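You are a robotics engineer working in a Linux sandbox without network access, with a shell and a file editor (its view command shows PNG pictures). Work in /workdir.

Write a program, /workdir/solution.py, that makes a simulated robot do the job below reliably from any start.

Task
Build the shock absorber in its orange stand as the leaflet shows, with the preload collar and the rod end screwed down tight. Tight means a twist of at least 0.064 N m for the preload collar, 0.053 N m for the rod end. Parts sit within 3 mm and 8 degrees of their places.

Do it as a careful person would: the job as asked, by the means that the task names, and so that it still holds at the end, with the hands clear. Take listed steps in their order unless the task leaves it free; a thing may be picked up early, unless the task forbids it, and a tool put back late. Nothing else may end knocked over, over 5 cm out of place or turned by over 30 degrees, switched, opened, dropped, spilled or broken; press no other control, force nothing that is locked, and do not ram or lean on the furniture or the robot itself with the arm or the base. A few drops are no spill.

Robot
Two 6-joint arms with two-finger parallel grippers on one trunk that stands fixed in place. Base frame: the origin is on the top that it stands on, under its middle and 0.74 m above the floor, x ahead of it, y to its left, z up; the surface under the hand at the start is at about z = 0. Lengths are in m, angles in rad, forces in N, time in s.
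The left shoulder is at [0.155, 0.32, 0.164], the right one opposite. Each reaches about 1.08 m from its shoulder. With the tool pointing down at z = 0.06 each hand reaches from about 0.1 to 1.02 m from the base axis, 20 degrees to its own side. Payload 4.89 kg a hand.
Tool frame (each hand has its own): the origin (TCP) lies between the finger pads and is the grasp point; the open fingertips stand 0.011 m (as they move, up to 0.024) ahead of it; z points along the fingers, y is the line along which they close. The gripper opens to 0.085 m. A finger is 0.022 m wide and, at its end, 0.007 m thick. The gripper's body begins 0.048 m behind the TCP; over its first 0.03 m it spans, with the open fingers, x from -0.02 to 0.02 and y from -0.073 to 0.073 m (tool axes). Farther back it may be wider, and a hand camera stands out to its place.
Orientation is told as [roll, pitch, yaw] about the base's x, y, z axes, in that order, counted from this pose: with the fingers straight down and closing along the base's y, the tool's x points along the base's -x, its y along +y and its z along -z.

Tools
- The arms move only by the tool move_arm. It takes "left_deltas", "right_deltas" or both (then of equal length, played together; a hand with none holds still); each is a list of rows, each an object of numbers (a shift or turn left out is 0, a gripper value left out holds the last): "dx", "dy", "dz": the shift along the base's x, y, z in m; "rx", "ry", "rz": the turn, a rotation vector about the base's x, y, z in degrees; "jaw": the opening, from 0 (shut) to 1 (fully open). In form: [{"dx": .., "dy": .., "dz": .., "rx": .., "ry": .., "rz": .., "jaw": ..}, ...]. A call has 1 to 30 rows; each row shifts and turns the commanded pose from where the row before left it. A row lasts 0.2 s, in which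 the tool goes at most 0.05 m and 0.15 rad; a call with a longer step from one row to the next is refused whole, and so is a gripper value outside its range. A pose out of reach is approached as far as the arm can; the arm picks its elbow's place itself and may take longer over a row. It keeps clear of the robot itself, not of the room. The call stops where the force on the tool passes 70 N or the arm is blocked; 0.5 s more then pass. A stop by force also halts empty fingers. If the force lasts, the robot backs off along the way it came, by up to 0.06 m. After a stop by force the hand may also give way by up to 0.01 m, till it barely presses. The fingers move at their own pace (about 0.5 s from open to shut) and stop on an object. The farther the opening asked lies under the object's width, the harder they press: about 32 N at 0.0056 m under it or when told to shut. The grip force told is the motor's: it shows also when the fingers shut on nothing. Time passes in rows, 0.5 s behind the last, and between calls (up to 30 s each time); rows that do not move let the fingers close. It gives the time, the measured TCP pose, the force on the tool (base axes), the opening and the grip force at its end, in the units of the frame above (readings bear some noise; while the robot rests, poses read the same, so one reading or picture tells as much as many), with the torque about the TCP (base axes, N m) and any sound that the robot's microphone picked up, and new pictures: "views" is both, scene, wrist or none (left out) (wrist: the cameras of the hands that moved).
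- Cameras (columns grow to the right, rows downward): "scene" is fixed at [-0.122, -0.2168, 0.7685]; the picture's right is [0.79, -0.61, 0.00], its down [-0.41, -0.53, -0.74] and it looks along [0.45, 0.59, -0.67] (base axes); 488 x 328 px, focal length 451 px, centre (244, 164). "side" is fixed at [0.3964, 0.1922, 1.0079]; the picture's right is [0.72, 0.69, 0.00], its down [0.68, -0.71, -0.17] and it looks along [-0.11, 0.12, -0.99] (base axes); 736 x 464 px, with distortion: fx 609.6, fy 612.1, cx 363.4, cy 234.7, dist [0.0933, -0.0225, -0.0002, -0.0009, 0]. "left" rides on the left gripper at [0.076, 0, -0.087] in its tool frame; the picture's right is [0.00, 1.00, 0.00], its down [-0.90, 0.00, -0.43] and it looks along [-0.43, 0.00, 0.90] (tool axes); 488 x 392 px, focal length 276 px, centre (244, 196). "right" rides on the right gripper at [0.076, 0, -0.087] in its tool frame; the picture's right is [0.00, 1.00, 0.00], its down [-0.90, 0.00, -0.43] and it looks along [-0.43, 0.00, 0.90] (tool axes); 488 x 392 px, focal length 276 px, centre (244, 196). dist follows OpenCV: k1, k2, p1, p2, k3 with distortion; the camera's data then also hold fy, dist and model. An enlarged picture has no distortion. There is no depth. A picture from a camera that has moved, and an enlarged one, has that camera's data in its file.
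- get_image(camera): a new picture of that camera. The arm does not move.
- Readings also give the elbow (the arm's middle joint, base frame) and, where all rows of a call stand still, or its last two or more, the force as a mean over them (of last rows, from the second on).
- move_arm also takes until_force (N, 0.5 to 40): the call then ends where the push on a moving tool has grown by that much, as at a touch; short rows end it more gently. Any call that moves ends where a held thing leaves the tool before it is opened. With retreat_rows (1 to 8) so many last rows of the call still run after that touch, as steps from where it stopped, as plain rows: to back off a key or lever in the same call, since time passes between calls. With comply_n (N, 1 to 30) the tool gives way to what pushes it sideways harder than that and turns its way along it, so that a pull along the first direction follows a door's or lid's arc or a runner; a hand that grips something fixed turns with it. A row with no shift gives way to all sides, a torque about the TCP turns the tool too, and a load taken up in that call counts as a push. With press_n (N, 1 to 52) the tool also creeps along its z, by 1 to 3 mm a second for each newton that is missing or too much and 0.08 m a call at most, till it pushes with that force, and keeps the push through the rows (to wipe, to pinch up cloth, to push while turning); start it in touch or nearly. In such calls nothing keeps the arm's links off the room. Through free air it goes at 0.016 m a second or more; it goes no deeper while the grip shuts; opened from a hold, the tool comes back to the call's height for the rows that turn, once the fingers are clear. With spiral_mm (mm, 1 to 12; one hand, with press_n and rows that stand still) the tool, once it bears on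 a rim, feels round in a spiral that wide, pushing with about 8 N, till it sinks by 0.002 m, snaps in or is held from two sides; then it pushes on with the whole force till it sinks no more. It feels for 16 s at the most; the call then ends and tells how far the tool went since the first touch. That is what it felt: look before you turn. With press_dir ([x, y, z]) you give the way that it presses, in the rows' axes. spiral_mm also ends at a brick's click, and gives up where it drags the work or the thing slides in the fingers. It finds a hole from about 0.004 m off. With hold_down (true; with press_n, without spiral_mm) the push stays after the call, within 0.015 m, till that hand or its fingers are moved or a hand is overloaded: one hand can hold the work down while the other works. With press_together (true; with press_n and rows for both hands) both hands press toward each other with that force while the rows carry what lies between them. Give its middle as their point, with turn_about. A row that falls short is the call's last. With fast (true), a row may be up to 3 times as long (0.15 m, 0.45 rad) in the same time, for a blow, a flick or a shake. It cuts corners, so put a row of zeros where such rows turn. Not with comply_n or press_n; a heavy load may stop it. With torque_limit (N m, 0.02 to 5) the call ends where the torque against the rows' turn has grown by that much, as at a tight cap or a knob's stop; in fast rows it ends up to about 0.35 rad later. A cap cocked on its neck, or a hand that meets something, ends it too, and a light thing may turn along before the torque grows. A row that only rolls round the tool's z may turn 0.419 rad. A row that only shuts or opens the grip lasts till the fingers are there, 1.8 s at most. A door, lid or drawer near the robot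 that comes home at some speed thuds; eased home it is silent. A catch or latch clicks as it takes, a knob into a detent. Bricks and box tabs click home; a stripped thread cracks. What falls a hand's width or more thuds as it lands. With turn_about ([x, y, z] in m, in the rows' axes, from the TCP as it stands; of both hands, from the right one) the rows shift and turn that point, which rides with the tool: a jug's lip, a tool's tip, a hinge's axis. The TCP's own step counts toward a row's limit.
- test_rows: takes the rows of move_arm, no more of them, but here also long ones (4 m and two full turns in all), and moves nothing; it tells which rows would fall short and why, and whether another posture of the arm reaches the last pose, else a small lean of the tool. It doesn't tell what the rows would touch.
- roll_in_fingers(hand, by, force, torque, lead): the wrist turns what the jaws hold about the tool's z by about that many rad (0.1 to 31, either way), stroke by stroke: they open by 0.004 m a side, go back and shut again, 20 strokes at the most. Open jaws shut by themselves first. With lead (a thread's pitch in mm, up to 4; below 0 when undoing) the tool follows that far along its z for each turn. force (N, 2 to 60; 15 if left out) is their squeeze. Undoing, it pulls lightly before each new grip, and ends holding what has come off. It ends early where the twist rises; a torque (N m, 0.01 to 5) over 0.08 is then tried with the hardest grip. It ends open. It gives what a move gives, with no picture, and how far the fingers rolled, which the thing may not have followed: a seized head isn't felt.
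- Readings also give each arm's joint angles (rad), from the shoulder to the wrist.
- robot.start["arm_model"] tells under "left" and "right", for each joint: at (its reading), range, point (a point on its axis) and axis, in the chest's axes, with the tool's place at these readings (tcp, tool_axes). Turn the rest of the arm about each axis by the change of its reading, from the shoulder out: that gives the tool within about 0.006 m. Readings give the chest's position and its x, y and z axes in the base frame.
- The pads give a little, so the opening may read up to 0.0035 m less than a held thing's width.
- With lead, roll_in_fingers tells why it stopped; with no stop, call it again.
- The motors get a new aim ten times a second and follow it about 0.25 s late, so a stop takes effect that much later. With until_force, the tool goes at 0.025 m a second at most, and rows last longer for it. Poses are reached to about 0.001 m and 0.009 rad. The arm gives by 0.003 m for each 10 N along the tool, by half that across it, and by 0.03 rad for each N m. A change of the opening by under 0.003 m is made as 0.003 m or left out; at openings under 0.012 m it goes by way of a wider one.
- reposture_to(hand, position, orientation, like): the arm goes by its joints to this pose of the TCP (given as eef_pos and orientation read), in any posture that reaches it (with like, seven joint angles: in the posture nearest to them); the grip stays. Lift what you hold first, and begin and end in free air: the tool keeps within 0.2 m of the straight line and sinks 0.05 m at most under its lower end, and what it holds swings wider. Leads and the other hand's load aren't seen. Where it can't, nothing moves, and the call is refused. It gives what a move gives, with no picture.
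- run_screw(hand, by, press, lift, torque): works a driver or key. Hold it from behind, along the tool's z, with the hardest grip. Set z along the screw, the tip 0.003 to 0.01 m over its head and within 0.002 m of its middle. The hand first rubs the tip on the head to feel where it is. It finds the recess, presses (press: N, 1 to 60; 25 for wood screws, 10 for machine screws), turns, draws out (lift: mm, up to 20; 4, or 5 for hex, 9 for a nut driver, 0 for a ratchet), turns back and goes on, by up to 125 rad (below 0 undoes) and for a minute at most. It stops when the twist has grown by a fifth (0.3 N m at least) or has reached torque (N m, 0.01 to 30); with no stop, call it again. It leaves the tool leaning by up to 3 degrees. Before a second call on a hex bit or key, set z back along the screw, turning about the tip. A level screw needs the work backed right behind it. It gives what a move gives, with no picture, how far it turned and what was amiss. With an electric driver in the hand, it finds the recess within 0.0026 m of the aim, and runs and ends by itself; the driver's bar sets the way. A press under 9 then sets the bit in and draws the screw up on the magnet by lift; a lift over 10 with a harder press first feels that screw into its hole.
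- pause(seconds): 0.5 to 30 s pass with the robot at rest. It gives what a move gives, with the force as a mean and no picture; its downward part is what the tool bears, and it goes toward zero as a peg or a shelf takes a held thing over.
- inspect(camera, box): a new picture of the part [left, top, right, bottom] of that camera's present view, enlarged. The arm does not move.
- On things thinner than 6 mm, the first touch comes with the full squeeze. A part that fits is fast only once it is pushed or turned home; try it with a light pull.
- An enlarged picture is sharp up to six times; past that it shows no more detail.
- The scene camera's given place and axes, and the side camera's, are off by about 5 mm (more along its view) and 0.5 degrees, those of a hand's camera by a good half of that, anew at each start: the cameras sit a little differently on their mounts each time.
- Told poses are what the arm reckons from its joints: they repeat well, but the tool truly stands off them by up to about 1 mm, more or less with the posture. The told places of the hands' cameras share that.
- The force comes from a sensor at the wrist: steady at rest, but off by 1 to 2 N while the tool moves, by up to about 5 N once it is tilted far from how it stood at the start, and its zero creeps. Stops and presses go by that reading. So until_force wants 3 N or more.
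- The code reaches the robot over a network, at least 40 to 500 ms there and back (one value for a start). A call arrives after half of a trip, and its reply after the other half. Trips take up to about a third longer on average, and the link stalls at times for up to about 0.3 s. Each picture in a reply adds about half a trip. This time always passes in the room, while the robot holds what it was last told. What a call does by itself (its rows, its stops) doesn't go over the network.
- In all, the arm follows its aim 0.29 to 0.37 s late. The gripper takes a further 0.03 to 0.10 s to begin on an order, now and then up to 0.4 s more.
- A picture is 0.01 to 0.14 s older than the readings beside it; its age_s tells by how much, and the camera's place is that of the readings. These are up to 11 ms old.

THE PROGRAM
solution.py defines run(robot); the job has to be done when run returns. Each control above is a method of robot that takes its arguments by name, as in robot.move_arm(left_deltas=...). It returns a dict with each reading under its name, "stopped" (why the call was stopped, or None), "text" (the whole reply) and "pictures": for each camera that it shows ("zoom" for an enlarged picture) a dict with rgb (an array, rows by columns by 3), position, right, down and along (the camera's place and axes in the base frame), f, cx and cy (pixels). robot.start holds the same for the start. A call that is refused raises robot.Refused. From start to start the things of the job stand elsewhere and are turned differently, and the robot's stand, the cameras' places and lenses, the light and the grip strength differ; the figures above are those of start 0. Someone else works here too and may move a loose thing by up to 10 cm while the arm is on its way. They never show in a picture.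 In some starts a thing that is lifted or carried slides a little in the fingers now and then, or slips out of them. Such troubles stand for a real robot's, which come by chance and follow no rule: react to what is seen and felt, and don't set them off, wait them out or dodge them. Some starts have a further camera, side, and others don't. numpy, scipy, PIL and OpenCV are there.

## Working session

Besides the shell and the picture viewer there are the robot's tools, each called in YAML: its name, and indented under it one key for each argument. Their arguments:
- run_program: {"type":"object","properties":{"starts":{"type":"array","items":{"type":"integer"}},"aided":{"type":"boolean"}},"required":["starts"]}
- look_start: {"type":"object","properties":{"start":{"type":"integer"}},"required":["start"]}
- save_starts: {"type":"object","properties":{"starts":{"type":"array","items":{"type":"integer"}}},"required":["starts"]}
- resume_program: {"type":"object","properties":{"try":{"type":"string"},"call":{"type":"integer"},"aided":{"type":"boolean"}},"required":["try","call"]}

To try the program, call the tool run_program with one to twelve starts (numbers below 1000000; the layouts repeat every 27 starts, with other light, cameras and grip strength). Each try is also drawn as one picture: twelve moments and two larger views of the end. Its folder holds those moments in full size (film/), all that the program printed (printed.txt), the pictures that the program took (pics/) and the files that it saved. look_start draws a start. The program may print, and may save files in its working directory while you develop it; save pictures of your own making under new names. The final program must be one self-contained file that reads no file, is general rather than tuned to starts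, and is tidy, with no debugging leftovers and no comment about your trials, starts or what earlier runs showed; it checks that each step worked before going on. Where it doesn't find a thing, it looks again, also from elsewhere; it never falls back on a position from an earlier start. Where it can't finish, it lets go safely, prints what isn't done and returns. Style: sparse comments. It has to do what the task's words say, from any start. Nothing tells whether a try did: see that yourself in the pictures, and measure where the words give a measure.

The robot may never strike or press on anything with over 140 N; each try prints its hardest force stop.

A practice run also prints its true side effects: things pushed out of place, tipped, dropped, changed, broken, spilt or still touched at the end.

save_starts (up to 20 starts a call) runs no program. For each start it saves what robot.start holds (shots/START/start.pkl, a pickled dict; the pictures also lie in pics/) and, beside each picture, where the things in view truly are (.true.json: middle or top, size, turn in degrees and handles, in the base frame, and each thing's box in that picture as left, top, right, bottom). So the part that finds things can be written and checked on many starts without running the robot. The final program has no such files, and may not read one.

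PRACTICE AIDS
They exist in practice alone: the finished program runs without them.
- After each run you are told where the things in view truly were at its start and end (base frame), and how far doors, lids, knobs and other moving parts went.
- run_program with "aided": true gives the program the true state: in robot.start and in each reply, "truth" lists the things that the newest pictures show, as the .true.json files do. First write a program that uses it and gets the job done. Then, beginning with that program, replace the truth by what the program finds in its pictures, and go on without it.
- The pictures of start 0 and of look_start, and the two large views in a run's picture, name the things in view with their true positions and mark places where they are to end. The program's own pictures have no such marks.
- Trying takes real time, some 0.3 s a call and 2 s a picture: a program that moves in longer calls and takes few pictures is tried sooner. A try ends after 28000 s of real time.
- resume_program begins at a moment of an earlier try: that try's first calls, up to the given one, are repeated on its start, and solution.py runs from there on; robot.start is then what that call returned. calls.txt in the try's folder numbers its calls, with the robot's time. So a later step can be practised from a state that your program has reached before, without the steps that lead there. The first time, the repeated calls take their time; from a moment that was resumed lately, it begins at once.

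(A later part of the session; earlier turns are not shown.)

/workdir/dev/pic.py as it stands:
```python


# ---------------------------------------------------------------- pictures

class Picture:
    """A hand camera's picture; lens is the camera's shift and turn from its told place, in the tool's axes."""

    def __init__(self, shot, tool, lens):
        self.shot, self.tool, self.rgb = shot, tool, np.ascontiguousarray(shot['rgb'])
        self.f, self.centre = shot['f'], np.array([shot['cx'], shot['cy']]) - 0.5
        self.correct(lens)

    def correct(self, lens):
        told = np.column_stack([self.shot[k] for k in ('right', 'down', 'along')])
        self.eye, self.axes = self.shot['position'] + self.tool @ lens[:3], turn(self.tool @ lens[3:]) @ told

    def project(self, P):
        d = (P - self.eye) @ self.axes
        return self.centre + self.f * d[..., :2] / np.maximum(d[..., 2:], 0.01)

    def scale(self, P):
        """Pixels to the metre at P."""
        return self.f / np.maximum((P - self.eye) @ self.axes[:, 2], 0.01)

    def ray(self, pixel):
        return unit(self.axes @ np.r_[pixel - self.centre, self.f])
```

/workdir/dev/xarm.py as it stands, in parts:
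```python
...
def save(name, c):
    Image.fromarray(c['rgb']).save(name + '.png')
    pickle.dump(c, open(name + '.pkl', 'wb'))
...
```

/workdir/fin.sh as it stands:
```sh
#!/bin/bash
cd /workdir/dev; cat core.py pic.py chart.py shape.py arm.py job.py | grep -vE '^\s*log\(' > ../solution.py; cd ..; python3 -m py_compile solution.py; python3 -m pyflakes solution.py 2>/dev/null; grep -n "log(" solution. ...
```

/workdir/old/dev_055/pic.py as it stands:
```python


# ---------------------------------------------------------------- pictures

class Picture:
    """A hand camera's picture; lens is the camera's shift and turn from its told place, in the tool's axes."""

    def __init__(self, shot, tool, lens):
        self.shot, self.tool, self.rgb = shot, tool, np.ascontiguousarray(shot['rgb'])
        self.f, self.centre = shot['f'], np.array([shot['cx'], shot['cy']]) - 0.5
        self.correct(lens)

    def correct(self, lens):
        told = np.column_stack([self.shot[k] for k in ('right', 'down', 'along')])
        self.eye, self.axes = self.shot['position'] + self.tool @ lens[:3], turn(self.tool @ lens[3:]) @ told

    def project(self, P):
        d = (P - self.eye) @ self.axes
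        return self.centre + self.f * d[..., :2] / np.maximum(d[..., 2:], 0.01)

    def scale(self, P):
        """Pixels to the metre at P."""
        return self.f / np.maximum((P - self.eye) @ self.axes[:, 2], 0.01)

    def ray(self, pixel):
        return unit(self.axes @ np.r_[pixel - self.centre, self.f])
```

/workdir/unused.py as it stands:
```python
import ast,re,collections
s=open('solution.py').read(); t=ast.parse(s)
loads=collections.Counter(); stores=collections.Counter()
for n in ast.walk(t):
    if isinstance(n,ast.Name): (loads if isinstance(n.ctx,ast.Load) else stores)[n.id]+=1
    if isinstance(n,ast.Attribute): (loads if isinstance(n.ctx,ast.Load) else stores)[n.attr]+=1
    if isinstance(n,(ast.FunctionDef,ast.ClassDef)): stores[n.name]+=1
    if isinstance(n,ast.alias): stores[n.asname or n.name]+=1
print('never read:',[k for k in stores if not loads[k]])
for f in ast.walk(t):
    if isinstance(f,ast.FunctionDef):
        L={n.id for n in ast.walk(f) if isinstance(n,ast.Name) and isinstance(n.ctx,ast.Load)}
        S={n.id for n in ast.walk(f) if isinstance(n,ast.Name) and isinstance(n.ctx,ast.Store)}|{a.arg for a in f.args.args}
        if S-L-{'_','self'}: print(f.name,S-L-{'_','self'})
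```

run_program:
  starts: [0,5,6,14,16,24]
  aided: true

```text
start 0: the program ran to its end; ended at 1213 s after 828 calls; force stops 0; side effects: none; picture: runs/062_start0/film.png
truly, at the start (base frame, m): short spring middle [0.317, 0.192, 0.009], turned -175.0 degrees; spring coupler middle [0.089, 0.308, 0.007], turned 67.0 degrees; bump stop middle [0.159, 0.261, 0.007], turned -45.0 degrees; long spring middle [0.368, 0.243, 0.023], turned 59.0 degrees; spring seat middle [0.329, 0.316, 0.006], turned -58.0 degrees; preload collar middle [0.2, 0.343, 0.006], turned -35.0 degrees; rod end middle [0.389, 0.289, 0.005], turned 120.0 degrees; leaflet middle [0.545, 0.451, 0.133], turned -84.0 degrees; peg stand middle [0.31, 0.13, 0.009], turned -90.0 degrees; gearbox cover middle [0.325, -0.128, 0.016], turned -87.0 degrees; skate bearing middle [0.226, -0.088, 0.017], turned -90.0 degrees; shock body middle [0.25, 0.32, 0.075], turned -90.0 degrees; skate bearing middle [0.226, -0.13, 0.017], turned -90.0 degrees; skate bearing middle [0.184, -0.088, 0.017], turned -90.0 degrees; skate bearing middle [0.184, -0.13, 0.017], turned -90.0 degrees; bearing rack middle [0.205, -0.13, 0.009], turned -90.0 degrees
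truly, at the end (base frame, m): short spring middle [0.25, 0.32, 0.058], turned -110.0 degrees; spring coupler middle [0.25, 0.32, 0.07], turned 56.0 degrees; bump stop middle [0.25, 0.32, 0.099], turned 6.0 degrees; long spring middle [0.249, 0.32, 0.096], turned 53.0 degrees; spring seat middle [0.25, 0.32, 0.121], turned -78.0 degrees; preload collar middle [0.25, 0.32, 0.046], turned -31.0 degrees; rod end middle [0.25, 0.32, 0.141], turned 90.0 degrees
preload collar: the fingers did not close on it
bump stop: it slipped out of the fingers
spring seat: it slipped out of the fingers
The shock absorber is built.
calls 828 t 1212.8 cpu 71

start 5: the program ran to its end; ended at 1224 s after 858 calls; force stops 0; side effects: none; picture: runs/062_start5/film.png
truly, at the start (base frame, m): short spring middle [0.437, 0.194, 0.009], turned -42.0 degrees; spring coupler middle [0.189, 0.322, 0.007], turned 16.0 degrees; bump stop middle [0.21, 0.363, 0.007], turned -67.0 degrees; long spring middle [0.237, 0.447, 0.023], turned -147.0 degrees; spring seat middle [0.274, 0.545, 0.006], turned 47.0 degrees; preload collar middle [0.254, 0.306, 0.006], turned -152.0 degrees; rod end middle [0.149, 0.065, 0.005], turned 171.0 degrees; gearbox cover middle [0.325, -0.078, 0.016], turned -87.0 degrees; peg stand middle [0.31, 0.18, 0.009], turned -90.0 degrees; skate bearing middle [0.226, -0.038, 0.017], turned -90.0 degrees; shock body middle [0.25, 0.37, 0.075], turned -90.0 degrees; skate bearing middle [0.226, -0.08, 0.017], turned -90.0 degrees; skate bearing middle [0.184, -0.038, 0.017], turned -90.0 degrees; skate bearing middle [0.226, -0.122, 0.017], turned -90.0 degrees; skate bearing middle [0.184, -0.08, 0.017], turned -90.0 degrees; bearing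 rack middle [0.205, -0.08, 0.009], turned -90.0 degrees
truly, at the end (base frame, m): short spring middle [0.25, 0.37, 0.058], turned 167.0 degrees; spring coupler middle [0.25, 0.37, 0.07], turned 75.0 degrees; bump stop middle [0.25, 0.37, 0.099], turned -85.0 degrees; long spring middle [0.249, 0.37, 0.096], turned -169.0 degrees; spring seat middle [0.25, 0.37, 0.121], turned 16.0 degrees; preload collar middle [0.25, 0.37, 0.046], turned -175.0 degrees; rod end middle [0.25, 0.37, 0.141], turned 90.0 degrees
preload collar: the fingers did not close on it
The shock absorber is built.
calls 858 t 1223.6 cpu 87

start 6: the program ran to its end; ended at 1156 s after 849 calls; force stops 0; side effects: none; picture: runs/062_start6/film.png
truly, at the start (base frame, m): short spring middle [0.061, 0.169, 0.009], turned 35.0 degrees; spring coupler middle [0.259, 0.463, 0.007], turned 87.0 degrees; bump stop middle [0.161, 0.077, 0.007], turned 71.0 degrees; long spring middle [0.197, 0.552, 0.023], turned 142.0 degrees; spring seat middle [0.17, 0.262, 0.006], turned 119.0 degrees; preload collar middle [0.255, 0.206, 0.006], turned -15.0 degrees; rod end middle [0.185, 0.388, 0.005], turned 34.0 degrees; leaflet middle [0.509, 0.389, 0.133], turned -89.0 degrees; peg stand middle [0.31, 0.13, 0.009], turned -90.0 degrees; shock body middle [0.25, 0.32, 0.075], turned -90.0 degrees; gearbox cover middle [0.325, -0.128, 0.016], turned -87.0 degrees; skate bearing middle [0.226, -0.088, 0.017], turned -90.0 degrees; skate bearing middle [0.226, -0.13, 0.017], turned -90.0 degrees
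truly, at the end (base frame, m): short spring middle [0.251, 0.32, 0.058], turned -50.0 degrees; spring coupler middle [0.25, 0.32, 0.07], turned 101.0 degrees; bump stop middle [0.25, 0.32, 0.099], turned 1.0 degrees; long spring middle [0.25, 0.32, 0.096], turned 136.0 degrees; spring seat middle [0.25, 0.32, 0.121], turned 103.0 degrees; preload collar middle [0.25, 0.32, 0.046], turned -72.0 degrees; rod end middle [0.25, 0.32, 0.141], turned 90.0 degrees
rod end: the right arm was stopped: out of reach
The shock absorber is built.
calls 849 t 1155.8 cpu 54

start 14: the program ran to its end; ended at 1155 s after 742 calls; force stops 0; side effects: none; picture: runs/062_start14/film.png
truly, at the start (base frame, m): short spring middle [0.402, -0.402, 0.009], turned 79.0 degrees; spring coupler middle [0.356, -0.1, 0.007], turned 110.0 degrees; bump stop middle [0.263, -0.165, 0.007], turned -80.0 degrees; long spring middle [0.101, -0.186, 0.023], turned -158.0 degrees; spring seat middle [0.343, 0.091, 0.006], turned 137.0 degrees; preload collar middle [0.158, -0.031, 0.006], turned -155.0 degrees; rod end middle [0.241, -0.132, 0.005], turned 86.0 degrees; leaflet middle [0.569, -0.139, 0.133], turned -106.0 degrees; shock body middle [0.3, -0.13, 0.075], turned -90.0 degrees; gearbox cover middle [0.375, -0.578, 0.016], turned -87.0 degrees; skate bearing middle [0.276, -0.538, 0.017], turned -90.0 degrees; skate bearing middle [0.276, -0.58, 0.017], turned -90.0 degrees; skate bearing middle [0.234, -0.538, 0.017], turned -90.0 degrees; skate bearing middle [0.234, -0.58, 0.017], turned -90.0 degrees; skate bearing middle [0.276, -0.622, 0.017], turned -90.0 degrees; bearing rack middle [0.255, -0.58, 0.009], turned -90.0 degrees
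truly, at the end (base frame, m): short spring middle [0.3, -0.13, 0.058], turned -123.0 degrees; spring coupler middle [0.3, -0.13, 0.07], turned 97.0 degrees; bump stop middle [0.3, -0.13, 0.099], turned -25.0 degrees; long spring middle [0.299, -0.13, 0.096], turned -171.0 degrees; spring seat middle [0.3, -0.13, 0.121], turned 155.0 degrees; preload collar middle [0.3, -0.13, 0.046], turned -149.0 degrees; rod end middle [0.3, -0.13, 0.141], turned -89.0 degrees
rod end: it is no longer where it was seen
rod end: the left arm was stopped: out of reach
rod end: the left arm was stopped: out of reach
The shock absorber is built.
calls 742 t 1155.1 cpu 67

start 16: the program ran to its end; ended at 1292 s after 892 calls; force stops 0; side effects: none; picture: runs/062_start16/film.png
truly, at the start (base frame, m): short spring middle [0.233, 0.209, 0.009], turned -142.0 degrees; spring coupler middle [0.171, 0.176, 0.007], turned -15.0 degrees; bump stop middle [0.117, 0.158, 0.007], turned -30.0 degrees; long spring middle [0.215, 0.262, 0.023], turned 73.0 degrees; spring seat middle [0.208, 0.434, 0.006], turned 71.0 degrees; preload collar middle [0.297, 0.454, 0.006], turned 152.0 degrees; rod end middle [0.312, 0.374, 0.005], turned 78.0 degrees; leaflet middle [0.54, 0.431, 0.133], turned -94.0 degrees; shock body middle [0.25, 0.32, 0.075], turned -90.0 degrees; peg stand middle [0.31, 0.13, 0.009], turned -90.0 degrees; gearbox cover middle [0.325, -0.128, 0.016], turned -87.0 degrees; skate bearing middle [0.226, -0.088, 0.017], turned -90.0 degrees; skate bearing middle [0.226, -0.13, 0.017], turned -90.0 degrees; skate bearing middle [0.184, -0.088, 0.017], turned -90.0 degrees
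truly, at the end (base frame, m): short spring middle [0.25, 0.32, 0.058], turned -169.0 degrees; spring coupler middle [0.25, 0.32, 0.07], turned -60.0 degrees; bump stop middle [0.25, 0.32, 0.099], turned -71.0 degrees; long spring middle [0.25, 0.32, 0.096], turned 66.0 degrees; spring seat middle [0.25, 0.32, 0.121], turned 115.0 degrees; preload collar middle [0.25, 0.32, 0.046], turned 155.0 degrees; rod end middle [0.25, 0.32, 0.141], turned 91.0 degrees
spring coupler: the right arm was stopped: out of reach
spring coupler: the left arm was stopped: out of reach
spring coupler: the right arm was stopped: out of reach
spring coupler: the left arm was stopped: out of reach
rod end: the left arm was stopped: out of reach
The shock absorber is built.
calls 892 t 1292.0 cpu 111

start 24: the program ran to its end; ended at 1430 s after 999 calls; force stops 0; side effects: none; picture: runs/062_start24/film.png
truly, at the start (base frame, m): short spring middle [0.215, 0.121, 0.009], turned 94.0 degrees; spring coupler middle [0.098, 0.244, 0.007], turned -52.0 degrees; bump stop middle [0.164, 0.285, 0.007], turned -145.0 degrees; long spring middle [0.171, 0.202, 0.023], turned 77.0 degrees; spring seat middle [0.177, 0.333, 0.006], turned 69.0 degrees; preload collar middle [0.306, 0.434, 0.006], turned -103.0 degrees; rod end middle [0.209, 0.259, 0.005], turned 27.0 degrees; gearbox cover middle [0.325, -0.128, 0.016], turned -87.0 degrees; peg stand middle [0.31, 0.13, 0.009], turned -90.0 degrees; leaflet middle [0.553, 0.359, 0.133], turned -83.0 degrees; shock body middle [0.25, 0.32, 0.075], turned -90.0 degrees; leaflet middle [0.569, -0.37, 0.133], turned -90.0 degrees
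truly, at the end (base frame, m): short spring middle [0.25, 0.32, 0.058], turned 36.0 degrees; spring coupler middle [0.25, 0.32, 0.07], turned -77.0 degrees; bump stop middle [0.25, 0.32, 0.099], turned -157.0 degrees; long spring middle [0.251, 0.32, 0.096], turned 39.0 degrees; spring seat middle [0.25, 0.32, 0.121], turned 40.0 degrees; preload collar middle [0.25, 0.32, 0.046], turned -76.0 degrees; rod end middle [0.25, 0.32, 0.141], turned -90.0 degrees
short spring: the fingers did not close on it
rod end: it slipped out of the fingers
rod end: it slipped out of the fingers
The shock absorber is built.
calls 999 t 1430.3 cpu 107
```

```bash
cd /workdir; for s in 0 5 6 14 16 24; do echo == $s; grep -E "AWKWARD|ASIDE|TROUBLE|SOUND|STOP|REPOST" runs/062_start$s/log.txt | cut -c1-130; done
```

```text
== 0
100   113 AWKWARD preload collar shoulder [0.1697 0.4987 0.    ] 0.13500000000000004
118   137 TROUBLE the fingers did not close on it
289   416 AWKWARD short spring shoulder [0.1785 0.4094 0.    ] 0.11900000000000002
358   500 ASIDE [ 0.0007 -0.0039  0.    ]
377   535 AWKWARD spring coupler leaflet [0.4421 0.2823 0.    ] 
428   612 SOUND ['heard: thud']
428   612 STOP stopped in row 11 (right hand): the held thing left the tool; the commanded pose is now the measured one
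428   612 TROUBLE it slipped out of the fingers
478   692 AWKWARD long spring mast [0.0575 0.0884 0.    ] 
600   800 SOUND ['heard: thud']
600   800 STOP stopped in row 16 (right hand): the held thing left the tool; the commanded pose is now the measured one
600   800 TROUBLE it slipped out of the fingers
724   968 AWKWARD rod end leaflet [0.4341 0.3604 0.    ] 
== 5
  0     0 REPOSTURE left [-0.1616 -0.1348 -0.1033 -0.067  -0.0139  0.035   0.035   0.035   0.035   0.035 ]
 51    70 TROUBLE the fingers did not close on it
 76   104 AWKWARD preload collar leaflet [0.4197 0.5683 0.    ] 
215   371 AWKWARD short spring leaflet [0.4457 0.2478 0.    ] 
286   467 AWKWARD spring coupler leaflet [0.4457 0.3031 0.    ] 
433   606 AWKWARD bump stop shoulder [0.0877 0.3063 0.    ] 0.11700000000000002
438   610 ASIDE [ 0.002  -0.0035  0.    ]
535   741 AWKWARD long spring leaflet [0.4177 0.5683 0.    ] 
655   862 AWKWARD spring seat shoulder [0.1087 0.3114 0.    ] 0.11900000000000001
754   985 AWKWARD rod end shoulder [0.1642 0.4853 0.    ] 0.12300000000000003
== 6
120    82 AWKWARD preload collar shoulder [0.1035 0.3071 0.    ] 0.12100000000000004
194   194 STOP stopped in row 13 (right hand): the torque grew by the amount asked; the commanded pose is now the measured one
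202   209 STOP stopped in row 10 (right hand): the torque grew by the amount asked; the commanded pose is now the measured one
210   225 STOP stopped in row 11 (right hand): the torque grew by the amount asked; the commanded pose is now the measured one
218   241 STOP stopped in row 13 (right hand): the torque grew by the amount asked; the commanded pose is now the measured one
226   256 STOP stopped in row 10 (right hand): the torque grew by the amount asked; the commanded pose is now the measured one
234   271 STOP stopped in row 9 (right hand): the torque grew by the amount asked; the commanded pose is now the measured one
242   287 STOP stopped in row 10 (right hand): the torque grew by the amount asked; the commanded pose is now the measured one
258   324 STOP stopped in row 13 (right hand): the torque grew by the amount asked; the commanded pose is now the measured one
266   339 STOP stopped in row 9 (right hand): the torque grew by the amount asked; the commanded pose is now the measured one
274   354 STOP stopped in row 10 (right hand): the torque grew by the amount asked; the commanded pose is now the measured one
282   369 STOP stopped in row 9 (right hand): the torque grew by the amount asked; the commanded pose is now the measured one
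290   383 STOP stopped in row 8 (right hand): the torque grew by the amount asked; the commanded pose is now the measured one
298   399 STOP stopped in row 13 (right hand): the torque grew by the amount asked; the commanded pose is now the measured one
329   447 AWKWARD short spring leaflet [0.3884 0.3436 0.    ] 
381   541 AWKWARD spring coupler leaflet [0.3904 0.2285 0.    ] 
432   614 AWKWARD bump stop mast [0.1056 0.059  0.    ] 
482   694 AWKWARD long spring leaflet [0.3804 0.4434 0.    ] 
603   785 AWKWARD spring seat shoulder [0.1214 0.3157 0.    ] 0.12100000000000005
739   912 AWKWARD rod end shoulder [0.0823 0.3072 0.    ] 0.115
740   913 TROUBLE the right arm was stopped: out of reach
== 14
 81   102 AWKWARD preload collar shoulder [ 0.1704 -0.396   0.    ] 0.11300000000000002
111   132 ASIDE [0.0031 0.0026 0.    ]
215   371 AWKWARD short spring mast [0.0782 0.0715 0.    ] 
265   454 AWKWARD spring coupler mast [ 0.0896 -0.0088  0.    ] 
338   574 AWKWARD bump stop leaflet [ 0.4602 -0.0784  0.    ] 
388   654 AWKWARD long spring leaflet [0.4922 0.0314 0.    ] 
443   736 AWKWARD spring seat leaflet [ 0.4382 -0.1554  0.    ] 
526   842 TROUBLE it is no longer where it was seen
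613   892 AWKWARD rod end shoulder [ 0.1558 -0.3461  0.    ] 0.12100000000000005
628   910 TROUBLE the left arm was stopped: out of reach
641   923 TROUBLE the left arm was stopped: out of reach
== 16
 56    69 AWKWARD preload collar leaflet [0.4104 0.2739 0.    ] 
192   329 AWKWARD short spring mast [0.04   0.1315 0.    ] 
284   411 AWKWARD spring coupler shoulder [0.1809 0.4651 0.    ] 0.12900000000000003
290   416 ASIDE [0.0031 0.0026 0.    ]
336   452 TROUBLE the right arm was stopped: out of reach
399   496 TROUBLE the left arm was stopped: out of reach
424   540 TROUBLE the right arm was stopped: out of reach
442   577 TROUBLE the left arm was stopped: out of reach
524   721 AWKWARD bump stop leaflet [0.4084 0.2353 0.    ] 
575   798 AWKWARD long spring leaflet [0.4104 0.2759 0.    ] 
628   885 AWKWARD spring seat leaflet [0.4204 0.399  0.    ] 
733   986 AWKWARD rod end shoulder [0.1865 0.4307 0.    ] 0.12700000000000006
738   991 ASIDE [ 0.0038 -0.0014  0.    ]
764  1016 TROUBLE the left arm was stopped: out of reach
== 24
 55    76 AWKWARD preload collar leaflet [0.4063 0.5027 0.    ] 
182   337 TROUBLE the fingers did not close on it
207   374 AWKWARD short spring leaflet [0.4303 0.3658 0.    ] 
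307   486 AWKWARD spring coupler shoulder [0.1775 0.4733 0.    ] 0.129
312   491 ASIDE [ 0.0038 -0.0014  0.    ]
517   683 AWKWARD bump stop shoulder [0.0433 0.2981 0.    ] 0.123
522   688 ASIDE [ 0.0026 -0.0031  0.    ]
630   817 AWKWARD long spring leaflet [0.4483 0.2142 0.    ] 
741   951 AWKWARD spring seat shoulder [0.1805 0.4307 0.    ] 0.12100000000000002
823  1069 AWKWARD rod end leaflet [0.4163 0.4355 0.    ] 
845  1102 STOP stopped in row 30 (right hand): the held thing left the tool; the commanded pose is now the measured one
845  1102 TROUBLE it slipped out of the fingers
869  1134 STOP stopped in row 11 (right hand): the held thing left the tool; the commanded pose is now the measured one
869  1134 TROUBLE it slipped out of the fingers
```

```bash
cd /workdir && cat runs/062_start*/log.txt | grep -c AWKWARD; cat runs/062_start*/log.txt | grep -c ASIDE; ./fin.sh && python3 unused.py; grep -n "experiment\|truth\|open(" solution.py; mkdir -p old/dev_063 && cp dev/{core,pic,chart,shape,arm,job,hook}.py old/dev_063/ && cp solution.py old/dev_063/solution_final.py; md5sum solution.py; diff old/dev_055/solution_final.py solution.py
```

```text
40
7
 1593  9585 77380 solution.py
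never read: ['run', '__init__', '_']
f75c3cf3418a244e0ddf97daa9d564fc  solution.py
38a39,42
> def bearing(v):
>     return np.arctan2(v[1], v[0])
> 
> 
820,821c824,834
<         if height > self.aim_p[2]:
<             self.line(np.r_[self.aim_p[:2], height], step=step)
---
>         """Goes straight up, after a small step aside if the robot's own body is in the way."""
>         rise, back = (height - self.aim_p[2]) * UP, bearing(-self.aim_R[:, 2])
>         if rise[2] <= 0:
>             return
>         steps = [r * level(back + a) for r in (0.004, 0.01) for a in rad([0, 60, -60, 120, -120, 180])]
>         for aside in [0 * UP] + steps:
>             if self.can_follow([(self.aim_p + aside + share * rise, self.aim_R) for share in np.linspace(0, 1, 9)]):
>                 if aside.any():
>                     self.line(self.aim_p + aside)
>                 break
>         self.line(self.aim_p + rise, step=step)
848,851d860
< def bearing(v):
<     return np.arctan2(v[1], v[0])
< 
< 
1234c1243
<         arm.line(arm.aim_p + HOVER * UP)
---
>         arm.rise_to(arm.aim_p[2] + HOVER)
1266c1275
<                     arm.line(arm.aim_p + HOVER * UP, step=0.01)
---
>                     arm.rise_to(arm.aim_p[2] + HOVER, 0.01)
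1500a1510,1522
>     def get_clear(self):
>         """Recovers; failing that, puts down what the hand holds right where it is."""
>         for _ in range(2):
>             try:
>                 return self.recover()
>             except Trouble as trouble:
>                 print(f'getting clear: {trouble}')
>         arm = self.active
>         if arm.held:
>             arm.lower(arm.p[2])
>             self.release(arm)
>         arm.rise_to(0.2)
> 
1542c1564
<                     self.recover()
---
>                     self.get_clear()
1559,1569d1580
<     def stand_back(self):
<         arm = self.active
<         try:
<             self.recover()
<         except Trouble:
<             if arm.held:
<                 arm.lower(arm.p[2])
<                 self.release(arm)
<                 arm.rise_to(0.2)
<         self.park(arm)
< 
1579c1590,1591
<         builder.stand_back()
---
>         builder.get_clear()
>         builder.park(builder.active)
```

run_program:
  starts: [136,137,138,139,140,141,142,143,144,145,146,162]
  aided: false

```text
start 136: the program ran to its end; ended at 783 s after 410 calls; force stops 0; side effects: none; picture: runs/063_start136/film.png
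truly, at the start (base frame, m): short spring middle [0.204, 0.198, 0.009], turned -9.0 degrees; spring coupler middle [0.191, 0.343, 0.007], turned 35.0 degrees; bump stop middle [0.094, 0.249, 0.007], turned -74.0 degrees; long spring middle [0.376, 0.332, 0.023], turned 156.0 degrees; spring seat middle [0.172, 0.046, 0.006], turned -1.0 degrees; preload collar middle [0.245, 0.111, 0.006], turned 142.0 degrees; rod end middle [0.306, 0.353, 0.005], turned 64.0 degrees; peg stand middle [0.31, 0.08, 0.009], turned -90.0 degrees; gearbox cover middle [0.325, -0.178, 0.016], turned -87.0 degrees; skate bearing middle [0.226, -0.138, 0.017], turned -90.0 degrees; shock body middle [0.25, 0.27, 0.075], turned -90.0 degrees; skate bearing middle [0.226, -0.18, 0.017], turned -90.0 degrees; skate bearing middle [0.184, -0.138, 0.017], turned -90.0 degrees; bearing rack middle [0.205, -0.18, 0.009], turned -90.0 degrees; skate bearing middle [0.184, -0.18, 0.017], turned -90.0 degrees; skate bearing middle [0.226, -0.222, 0.017], turned -90.0 degrees
truly, at the end (base frame, m): short spring middle [0.25, 0.27, 0.058], turned -16.0 degrees; spring coupler middle [0.25, 0.27, 0.07], turned -32.0 degrees; bump stop middle [0.25, 0.27, 0.099], turned -77.0 degrees; long spring middle [0.25, 0.27, 0.096], turned -172.0 degrees; spring seat middle [0.25, 0.27, 0.121], turned -69.0 degrees; preload collar middle [0.25, 0.27, 0.046], turned 100.0 degrees; rod end middle [0.25, 0.27, 0.141], turned 90.0 degrees
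The shock absorber is built.

start 137: the program ran to its end; ended at 792 s after 464 calls; force stops 0; side effects: none; picture: runs/063_start137/film.png
truly, at the start (base frame, m): short spring middle [0.412, -0.295, 0.009], turned -180.0 degrees; spring coupler middle [0.21, -0.1, 0.007], turned 160.0 degrees; bump stop middle [0.243, -0.208, 0.007], turned 27.0 degrees; long spring middle [0.261, 0.084, 0.023], turned 160.0 degrees; spring seat middle [0.094, -0.065, 0.006], turned 105.0 degrees; preload collar middle [0.358, -0.157, 0.006], turned -23.0 degrees; rod end middle [0.306, -0.282, 0.005], turned -32.0 degrees; shock body middle [0.3, -0.13, 0.075], turned -90.0 degrees; leaflet middle [0.595, -0.08, 0.133], turned -98.0 degrees; gearbox cover middle [0.375, -0.578, 0.016], turned -87.0 degrees; skate bearing middle [0.276, -0.538, 0.017], turned -90.0 degrees; skate bearing middle [0.276, -0.58, 0.017], turned -90.0 degrees; skate bearing middle [0.276, -0.622, 0.017], turned -90.0 degrees; peg stand middle [0.36, -0.32, 0.009], turned -90.0 degrees; bearing rack middle [0.255, -0.58, 0.009], turned -90.0 degrees; skate bearing middle [0.234, -0.622, 0.017], turned -90.0 degrees
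truly, at the end (base frame, m): short spring middle [0.3, -0.13, 0.058], turned -60.0 degrees; spring coupler middle [0.3, -0.13, 0.07], turned -151.0 degrees; bump stop middle [0.3, -0.13, 0.099], turned 21.0 degrees; long spring middle [0.299, -0.129, 0.096], turned 138.0 degrees; spring seat middle [0.3, -0.13, 0.121], turned 113.0 degrees; preload collar middle [0.3, -0.13, 0.046], turned -50.0 degrees; rod end middle [0.3, -0.13, 0.141], turned -89.0 degrees
The shock absorber is built.

start 138: the program ran to its end; ended at 764 s after 417 calls; force stops 0; side effects: none; picture: runs/063_start138/film.png
truly, at the start (base frame, m): short spring middle [0.374, 0.23, 0.009], turned -121.0 degrees; spring coupler middle [0.452, 0.263, 0.007], turned 108.0 degrees; bump stop middle [0.271, 0.219, 0.007], turned 48.0 degrees; long spring middle [0.186, 0.126, 0.023], turned -132.0 degrees; spring seat middle [0.415, 0.083, 0.006], turned 102.0 degrees; preload collar middle [0.297, 0.474, 0.006], turned -66.0 degrees; rod end middle [0.256, 0.35, 0.005], turned 48.0 degrees; peg stand middle [0.36, 0.08, 0.009], turned -90.0 degrees; gearbox cover middle [0.375, -0.178, 0.016], turned -87.0 degrees; skate bearing middle [0.276, -0.138, 0.017], turned -90.0 degrees
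truly, at the end (base frame, m): short spring middle [0.3, 0.27, 0.058], turned -176.0 degrees; spring coupler middle [0.3, 0.27, 0.07], turned 112.0 degrees; bump stop middle [0.3, 0.27, 0.099], turned 107.0 degrees; long spring middle [0.3, 0.27, 0.096], turned 163.0 degrees; spring seat middle [0.3, 0.27, 0.121], turned 56.0 degrees; preload collar middle [0.3, 0.27, 0.046], turned -74.0 degrees; rod end middle [0.3, 0.27, 0.141], turned -89.0 degrees
The shock absorber is built.

start 139: the program ran to its end; ended at 752 s after 385 calls; force stops 0; side effects: none; picture: runs/063_start139/film.png
truly, at the start (base frame, m): short spring middle [0.288, -0.125, 0.009], turned 17.0 degrees; spring coupler middle [0.297, 0.099, 0.007], turned 158.0 degrees; bump stop middle [0.32, 0.027, 0.007], turned 12.0 degrees; long spring middle [0.454, -0.064, 0.023], turned 18.0 degrees; spring seat middle [0.494, -0.273, 0.006], turned 164.0 degrees; preload collar middle [0.23, -0.006, 0.006], turned 78.0 degrees; rod end middle [0.214, -0.117, 0.005], turned -66.0 degrees; gearbox cover middle [0.375, -0.478, 0.016], turned -87.0 degrees; leaflet middle [0.627, 0.112, 0.133], turned -90.0 degrees; leaflet middle [0.619, -0.72, 0.133], turned -90.0 degrees; shock body middle [0.3, -0.03, 0.075], turned -90.0 degrees; skate bearing middle [0.276, -0.48, 0.017], turned -90.0 degrees; skate bearing middle [0.276, -0.438, 0.017], turned -90.0 degrees; skate bearing middle [0.276, -0.522, 0.017], turned -90.0 degrees; bearing rack middle [0.255, -0.48, 0.009], turned -90.0 degrees; skate bearing middle [0.234, -0.48, 0.017], turned -90.0 degrees
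truly, at the end (base frame, m): short spring middle [0.3, -0.03, 0.058], turned -43.0 degrees; spring coupler middle [0.3, -0.03, 0.07], turned 137.0 degrees; bump stop middle [0.3, -0.03, 0.099], turned -108.0 degrees; long spring middle [0.3, -0.03, 0.096], turned 73.0 degrees; spring seat middle [0.3, -0.03, 0.121], turned 31.0 degrees; preload collar middle [0.3, -0.03, 0.046], turned 144.0 degrees; rod end middle [0.3, -0.03, 0.141], turned -90.0 degrees
The shock absorber is built.

start 140: the program ran to its end; ended at 1029 s after 454 calls; force stops 0; side effects: none; picture: runs/063_start140/film.png
truly, at the start (base frame, m): short spring middle [0.437, 0.194, 0.009], turned -42.0 degrees; spring coupler middle [0.189, 0.322, 0.007], turned 16.0 degrees; bump stop middle [0.21, 0.363, 0.007], turned -67.0 degrees; long spring middle [0.237, 0.447, 0.023], turned -147.0 degrees; spring seat middle [0.274, 0.545, 0.006], turned 47.0 degrees; preload collar middle [0.254, 0.306, 0.006], turned -152.0 degrees; rod end middle [0.149, 0.065, 0.005], turned 171.0 degrees; leaflet middle [0.564, 0.465, 0.133], turned -90.0 degrees; peg stand middle [0.31, 0.18, 0.009], turned -90.0 degrees; gearbox cover middle [0.325, -0.078, 0.016], turned -87.0 degrees; skate bearing middle [0.226, -0.038, 0.017], turned -90.0 degrees; skate bearing middle [0.226, -0.08, 0.017], turned -90.0 degrees; skate bearing middle [0.184, -0.038, 0.017], turned -90.0 degrees; shock body middle [0.25, 0.37, 0.075], turned -90.0 degrees; skate bearing middle [0.226, -0.122, 0.017], turned -90.0 degrees; bearing rack middle [0.205, -0.08, 0.009], turned -90.0 degrees
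truly, at the end (base frame, m): short spring middle [0.25, 0.37, 0.058], turned 158.0 degrees; spring coupler middle [0.25, 0.37, 0.07], turned 25.0 degrees; bump stop middle [0.25, 0.37, 0.099], turned -85.0 degrees; long spring middle [0.25, 0.37, 0.096], turned -158.0 degrees; spring seat middle [0.25, 0.37, 0.121], turned 48.0 degrees; preload collar middle [0.25, 0.37, 0.046], turned -144.0 degrees; rod end middle [0.25, 0.37, 0.141], turned 90.0 degrees
The shock absorber is built.

start 141: the program ran to its end; ended at 794 s after 467 calls; force stops 0; side effects: none; picture: runs/063_start141/film.png
truly, at the start (base frame, m): short spring middle [0.061, 0.169, 0.009], turned 35.0 degrees; spring coupler middle [0.259, 0.463, 0.007], turned 87.0 degrees; bump stop middle [0.161, 0.077, 0.007], turned 71.0 degrees; long spring middle [0.197, 0.552, 0.023], turned 142.0 degrees; spring seat middle [0.17, 0.262, 0.006], turned 119.0 degrees; preload collar middle [0.255, 0.206, 0.006], turned -15.0 degrees; rod end middle [0.185, 0.388, 0.005], turned 34.0 degrees; leaflet middle [0.509, 0.389, 0.133], turned -89.0 degrees; peg stand middle [0.31, 0.13, 0.009], turned -90.0 degrees; gearbox cover middle [0.325, -0.128, 0.016], turned -87.0 degrees; skate bearing middle [0.226, -0.088, 0.017], turned -90.0 degrees; shock body middle [0.25, 0.32, 0.075], turned -90.0 degrees; skate bearing middle [0.226, -0.13, 0.017], turned -90.0 degrees; skate bearing middle [0.184, -0.088, 0.017], turned -90.0 degrees
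truly, at the end (base frame, m): short spring middle [0.25, 0.32, 0.058], turned -40.0 degrees; spring coupler middle [0.25, 0.32, 0.07], turned 91.0 degrees; bump stop middle [0.25, 0.32, 0.099], turned 2.0 degrees; long spring middle [0.249, 0.32, 0.096], turned 136.0 degrees; spring seat middle [0.25, 0.32, 0.121], turned 138.0 degrees; preload collar middle [0.25, 0.32, 0.046], turned -28.0 degrees; rod end middle [0.25, 0.32, 0.141], turned 90.0 degrees
spring seat: it slipped out of the fingers
The shock absorber is built.

start 142: the program ran to its end; ended at 757 s after 421 calls; force stops 0; side effects: none; picture: runs/063_start142/film.png
truly, at the start (base frame, m): short spring middle [0.358, 0.087, 0.009], turned -164.0 degrees; spring coupler middle [0.177, 0.311, 0.007], turned -123.0 degrees; bump stop middle [0.215, -0.095, 0.007], turned 143.0 degrees; long spring middle [0.263, 0.315, 0.023], turned -133.0 degrees; spring seat middle [0.315, -0.059, 0.006], turned -30.0 degrees; preload collar middle [0.268, -0.005, 0.006], turned -16.0 degrees; rod end middle [0.387, 0.165, 0.005], turned 155.0 degrees; leaflet middle [0.569, 0.371, 0.133], turned -90.0 degrees; shock body middle [0.3, 0.22, 0.075], turned -90.0 degrees; gearbox cover middle [0.375, -0.228, 0.016], turned -87.0 degrees; peg stand middle [0.36, 0.03, 0.009], turned -90.0 degrees; skate bearing middle [0.276, -0.188, 0.017], turned -90.0 degrees
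truly, at the end (base frame, m): short spring middle [0.3, 0.22, 0.058], turned 119.0 degrees; spring coupler middle [0.3, 0.22, 0.07], turned -140.0 degrees; bump stop middle [0.3, 0.22, 0.099], turned 97.0 degrees; long spring middle [0.3, 0.221, 0.096], turned -160.0 degrees; spring seat middle [0.3, 0.22, 0.121], turned -89.0 degrees; preload collar middle [0.3, 0.22, 0.046], turned -83.0 degrees; rod end middle [0.3, 0.22, 0.141], turned -89.0 degrees
rod end: it slipped out of the fingers
The shock absorber is built.

start 143: the program ran to its end; ended at 899 s after 481 calls; force stops 0; side effects: none; picture: runs/063_start143/film.png
truly, at the start (base frame, m): short spring middle [0.348, 0.215, 0.009], turned -26.0 degrees; spring coupler middle [0.234, 0.498, 0.007], turned 132.0 degrees; bump stop middle [0.347, 0.435, 0.007], turned 113.0 degrees; long spring middle [0.158, 0.342, 0.023], turned 94.0 degrees; spring seat middle [0.303, 0.392, 0.006], turned -163.0 degrees; preload collar middle [0.129, 0.177, 0.006], turned 64.0 degrees; rod end middle [0.411, 0.236, 0.005], turned 179.0 degrees; peg stand middle [0.31, 0.13, 0.009], turned -90.0 degrees; gearbox cover middle [0.325, -0.128, 0.016], turned -87.0 degrees; leaflet middle [0.56, 0.359, 0.133], turned -86.0 degrees; skate bearing middle [0.226, -0.088, 0.017], turned -90.0 degrees; shock body middle [0.25, 0.32, 0.075], turned -90.0 degrees; skate bearing middle [0.226, -0.13, 0.017], turned -90.0 degrees; skate bearing middle [0.184, -0.088, 0.017], turned -90.0 degrees; skate bearing middle [0.226, -0.172, 0.017], turned -90.0 degrees; bearing rack middle [0.205, -0.13, 0.009], turned -90.0 degrees
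truly, at the end (base frame, m): short spring middle [0.25, 0.32, 0.058], turned -81.0 degrees; spring coupler middle [0.25, 0.32, 0.07], turned 136.0 degrees; bump stop middle [0.25, 0.32, 0.099], turned 123.0 degrees; long spring middle [0.249, 0.32, 0.096], turned 76.0 degrees; spring seat middle [0.25, 0.32, 0.121], turned -172.0 degrees; preload collar middle [0.25, 0.32, 0.046], turned -13.0 degrees; rod end middle [0.25, 0.32, 0.141], turned 1.0 degrees
The shock absorber is built.

start 144: the program ran to its end; ended at 959 s after 476 calls; force stops 0; side effects: none; picture: runs/063_start144/film.png
truly, at the start (base frame, m): short spring middle [0.279, -0.045, 0.009], turned 43.0 degrees; spring coupler middle [0.241, 0.072, 0.007], turned 107.0 degrees; bump stop middle [0.27, 0.409, 0.007], turned 66.0 degrees; long spring middle [0.24, 0.327, 0.023], turned -89.0 degrees; spring seat middle [0.419, -0.001, 0.006], turned -136.0 degrees; preload collar middle [0.245, 0.142, 0.006], turned 125.0 degrees; rod end middle [0.146, 0.211, 0.005], turned -39.0 degrees; peg stand middle [0.31, 0.03, 0.009], turned -90.0 degrees; shock body middle [0.25, 0.22, 0.075], turned -90.0 degrees
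truly, at the end (base frame, m): short spring middle [0.25, 0.22, 0.058], turned -41.0 degrees; spring coupler middle [0.25, 0.22, 0.07], turned 61.0 degrees; bump stop middle [0.25, 0.22, 0.099], turned 87.0 degrees; long spring middle [0.249, 0.22, 0.096], turned -5.0 degrees; spring seat middle [0.25, 0.22, 0.121], turned 28.0 degrees; preload collar middle [0.25, 0.22, 0.046], turned 87.0 degrees; rod end middle [0.25, 0.22, 0.141], turned 90.0 degrees
The shock absorber is built.

start 145: the program ran to its end; ended at 704 s after 371 calls; force stops 0; side effects: none; picture: runs/063_start145/film.png
truly, at the start (base frame, m): short spring middle [0.149, 0.066, 0.009], turned -27.0 degrees; spring coupler middle [0.413, 0.206, 0.007], turned 133.0 degrees; bump stop middle [0.385, 0.102, 0.007], turned -18.0 degrees; long spring middle [0.32, 0.253, 0.023], turned 123.0 degrees; spring seat middle [0.17, 0.148, 0.006], turned -174.0 degrees; preload collar middle [0.246, 0.198, 0.006], turned -141.0 degrees; rod end middle [0.177, 0.265, 0.005], turned 15.0 degrees; shock body middle [0.3, 0.17, 0.075], turned -90.0 degrees; peg stand middle [0.36, -0.02, 0.009], turned -90.0 degrees; leaflet middle [0.613, 0.253, 0.133], turned -85.0 degrees
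truly, at the end (base frame, m): short spring middle [0.3, 0.17, 0.058], turned -63.0 degrees; spring coupler middle [0.3, 0.17, 0.07], turned 77.0 degrees; bump stop middle [0.3, 0.17, 0.099], turned -4.0 degrees; long spring middle [0.299, 0.17, 0.096], turned 167.0 degrees; spring seat middle [0.3, 0.17, 0.121], turned 180.0 degrees; preload collar middle [0.3, 0.17, 0.046], turned 123.0 degrees; rod end middle [0.3, 0.17, 0.141], turned -89.0 degrees
The shock absorber is built.

start 146: the program ran to its end; ended at 775 s after 407 calls; force stops 0; side effects: none; picture: runs/063_start146/film.png
truly, at the start (base frame, m): short spring middle [0.227, 0.273, 0.009], turned -97.0 degrees; spring coupler middle [0.26, 0.135, 0.007], turned -51.0 degrees; long spring middle [0.415, 0.341, 0.023], turned 126.0 degrees; spring seat middle [0.262, 0.35, 0.006], turned -73.0 degrees; preload collar middle [0.441, 0.239, 0.006], turned -164.0 degrees; rod end middle [0.151, 0.196, 0.005], turned 10.0 degrees; peg stand middle [0.36, 0.08, 0.009], turned -90.0 degrees; leaflet middle [0.615, 0.379, 0.133], turned -93.0 degrees; gearbox cover middle [0.375, -0.178, 0.016], turned -87.0 degrees; shock body middle [0.3, 0.27, 0.075], turned -90.0 degrees; skate bearing middle [0.276, -0.138, 0.017], turned -90.0 degrees
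truly, at the end (base frame, m): short spring middle [0.3, 0.27, 0.058], turned -42.0 degrees; spring coupler middle [0.299, 0.27, 0.07], turned -117.0 degrees; bump stop middle [0.3, 0.27, 0.099], turned -47.0 degrees; long spring middle [0.299, 0.27, 0.096], turned 130.0 degrees; spring seat middle [0.3, 0.27, 0.121], turned -130.0 degrees; preload collar middle [0.3, 0.27, 0.046], turned -167.0 degrees; rod end middle [0.3, 0.27, 0.141], turned 91.0 degrees
bump stop: the fingers did not close on it
The shock absorber is built.

start 162: the program ran to its end; ended at 1062 s after 581 calls; force stops 0; side effects: none; picture: runs/063_start162/film.png
truly, at the start (base frame, m): short spring middle [0.317, 0.192, 0.009], turned -175.0 degrees; spring coupler middle [0.089, 0.308, 0.007], turned 67.0 degrees; bump stop middle [0.159, 0.261, 0.007], turned -45.0 degrees; long spring middle [0.368, 0.243, 0.023], turned 59.0 degrees; spring seat middle [0.329, 0.316, 0.006], turned -58.0 degrees; preload collar middle [0.2, 0.343, 0.006], turned -35.0 degrees; rod end middle [0.389, 0.289, 0.005], turned 120.0 degrees; leaflet middle [0.545, 0.451, 0.133], turned -84.0 degrees; peg stand middle [0.31, 0.13, 0.009], turned -90.0 degrees; gearbox cover middle [0.325, -0.128, 0.016], turned -87.0 degrees; shock body middle [0.25, 0.32, 0.075], turned -90.0 degrees; skate bearing middle [0.226, -0.088, 0.017], turned -90.0 degrees; skate bearing middle [0.184, -0.088, 0.017], turned -90.0 degrees; skate bearing middle [0.226, -0.13, 0.017], turned -90.0 degrees; skate bearing middle [0.184, -0.13, 0.017], turned -90.0 degrees; bearing rack middle [0.205, -0.13, 0.009], turned -90.0 degrees
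truly, at the end (base frame, m): short spring middle [0.25, 0.32, 0.058], turned -109.0 degrees; spring coupler middle [0.25, 0.32, 0.07], turned 119.0 degrees; bump stop middle [0.25, 0.32, 0.099], turned -151.0 degrees; long spring middle [0.25, 0.32, 0.096], turned -102.0 degrees; spring seat middle [0.25, 0.32, 0.121], turned -69.0 degrees; preload collar middle [0.25, 0.32, 0.046], turned -72.0 degrees; rod end middle [0.25, 0.32, 0.141], turned 90.0 degrees
bump stop: it slipped out of the fingers
The shock absorber is built.
```

```bash
cd /workdir && python3 - <<'E'
import glob
from PIL import Image, ImageDraw
W,H=400,322
fs=sorted(glob.glob('runs/063_start143/pics/*.png'))
print([f.split('/')[-1][:-4] for f in fs[-36:]])
fs=[f for f in fs if 'zoom' in f]
fs=fs[-20:]
M=Image.new('RGB',(W*4,H*5))
for i,f in enumerate(fs):
    im=Image.open(f).convert('RGB').resize((W,H)); ImageDraw.Draw(im).text((4,4),f.split('/')[-1],fill=(255,255,0))
    M.paste(im,(i%4*W,i//4*H))
M.save('m.png')
E
tail -175 runs/063_start143/calls.txt | awk '{printf "%s:%s:%s ", $1,int($2),substr($4,1,1)}'
```

```text
['248_zoom', '259_zoom', '263_right', '264_zoom', '267_zoom', '279_zoom', '290_zoom', '294_right', '295_zoom', '298_zoom', '310_zoom', '320_zoom', '324_right', '325_zoom', '333_zoom', '351_right', '352_zoom', '355_zoom', '367_zoom', '377_zoom', '382_right', '383_zoom', '386_zoom', '397_zoom', '407_zoom', '411_right', '412_zoom', '415_zoom', '434_right', '435_zoom', '438_zoom', '449_zoom', '453_zoom', '460_zoom', '465_zoom', '530_zoom']
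307:539:m 308:539:g 309:540:i 310:541:t 311:547:m 312:547:i 313:548:m 314:550:m 315:551:m 316:557:m 317:558:m 318:559:t 319:560:m 320:561:t 321:564:m 322:565:m 323:565:i 324:567:m 325:568:m 326:575:m 327:577:m 328:578:m 329:579:t 330:580:m 331:580:t 332:585:m 333:585:i 334:586:t 335:589:m 336:590:m 337:590:g 338:591:i 339:592:t 340:594:m 341:595:i 342:596:m 343:598:m 344:599:m 345:602:m 346:603:m 347:603:t 348:605:m 349:605:t 350:608:m 351:610:m 352:610:i 353:611:m 354:613:m 355:616:m 356:618:m 357:618:t 358:619:m 359:619:t 360:623:m 361:623:i 362:624:t 363:625:m 364:628:m 365:628:g 366:629:i 367:630:t 368:632:m 369:632:i 370:634:m 371:635:m 372:637:m 373:640:m 374:641:m 375:641:t 376:643:m 377:644:t 378:649:m 379:650:m 380:653:m 381:654:m 382:654:t 383:657:m 384:657:t 385:658:m 386:661:m 387:661:g 388:661:i 389:662:t 390:667:m 391:667:i 392:668:m 393:670:m 394:671:m 395:674:m 396:675:m 397:675:t 398:677:m 399:677:t 400:684:m 401:686:m 402:686:i 403:688:m 404:689:m 405:691:m 406:691:i 407:692:t 408:693:m 409:694:m 410:696:m 411:698:m 412:698:i 413:700:m 414:701:m 415:701:t 416:704:m 417:704:i 418:705:t 419:708:m 420:709:m 421:711:m 422:712:m 423:715:m 424:716:m 425:721:m 426:722:m 427:727:m 428:729:m 429:734:m 430:735:m 431:741:m 432:742:m 433:748:m 434:749:m 435:755:m 436:756:m 437:761:m 438:763:m 439:768:m 440:769:m 441:775:m 442:776:m 443:782:m 444:783:m 445:788:m 446:790:m 447:795:m 448:796:m 449:802:m 450:803:m 451:809:m 452:810:m 453:815:m 454:817:m 455:822:m 456:823:m 457:829:m 458:830:m 459:836:m 460:837:m 461:843:m 462:844:m 463:849:m 464:851:m 465:856:m 466:858:m 467:863:m 468:864:m 469:870:m 470:871:m 471:877:m 472:878:m 473:883:m 474:885:m 475:886:m 476:886:t 477:890:m 478:890:i 479:892:m 480:892:t 481:899:m 
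```

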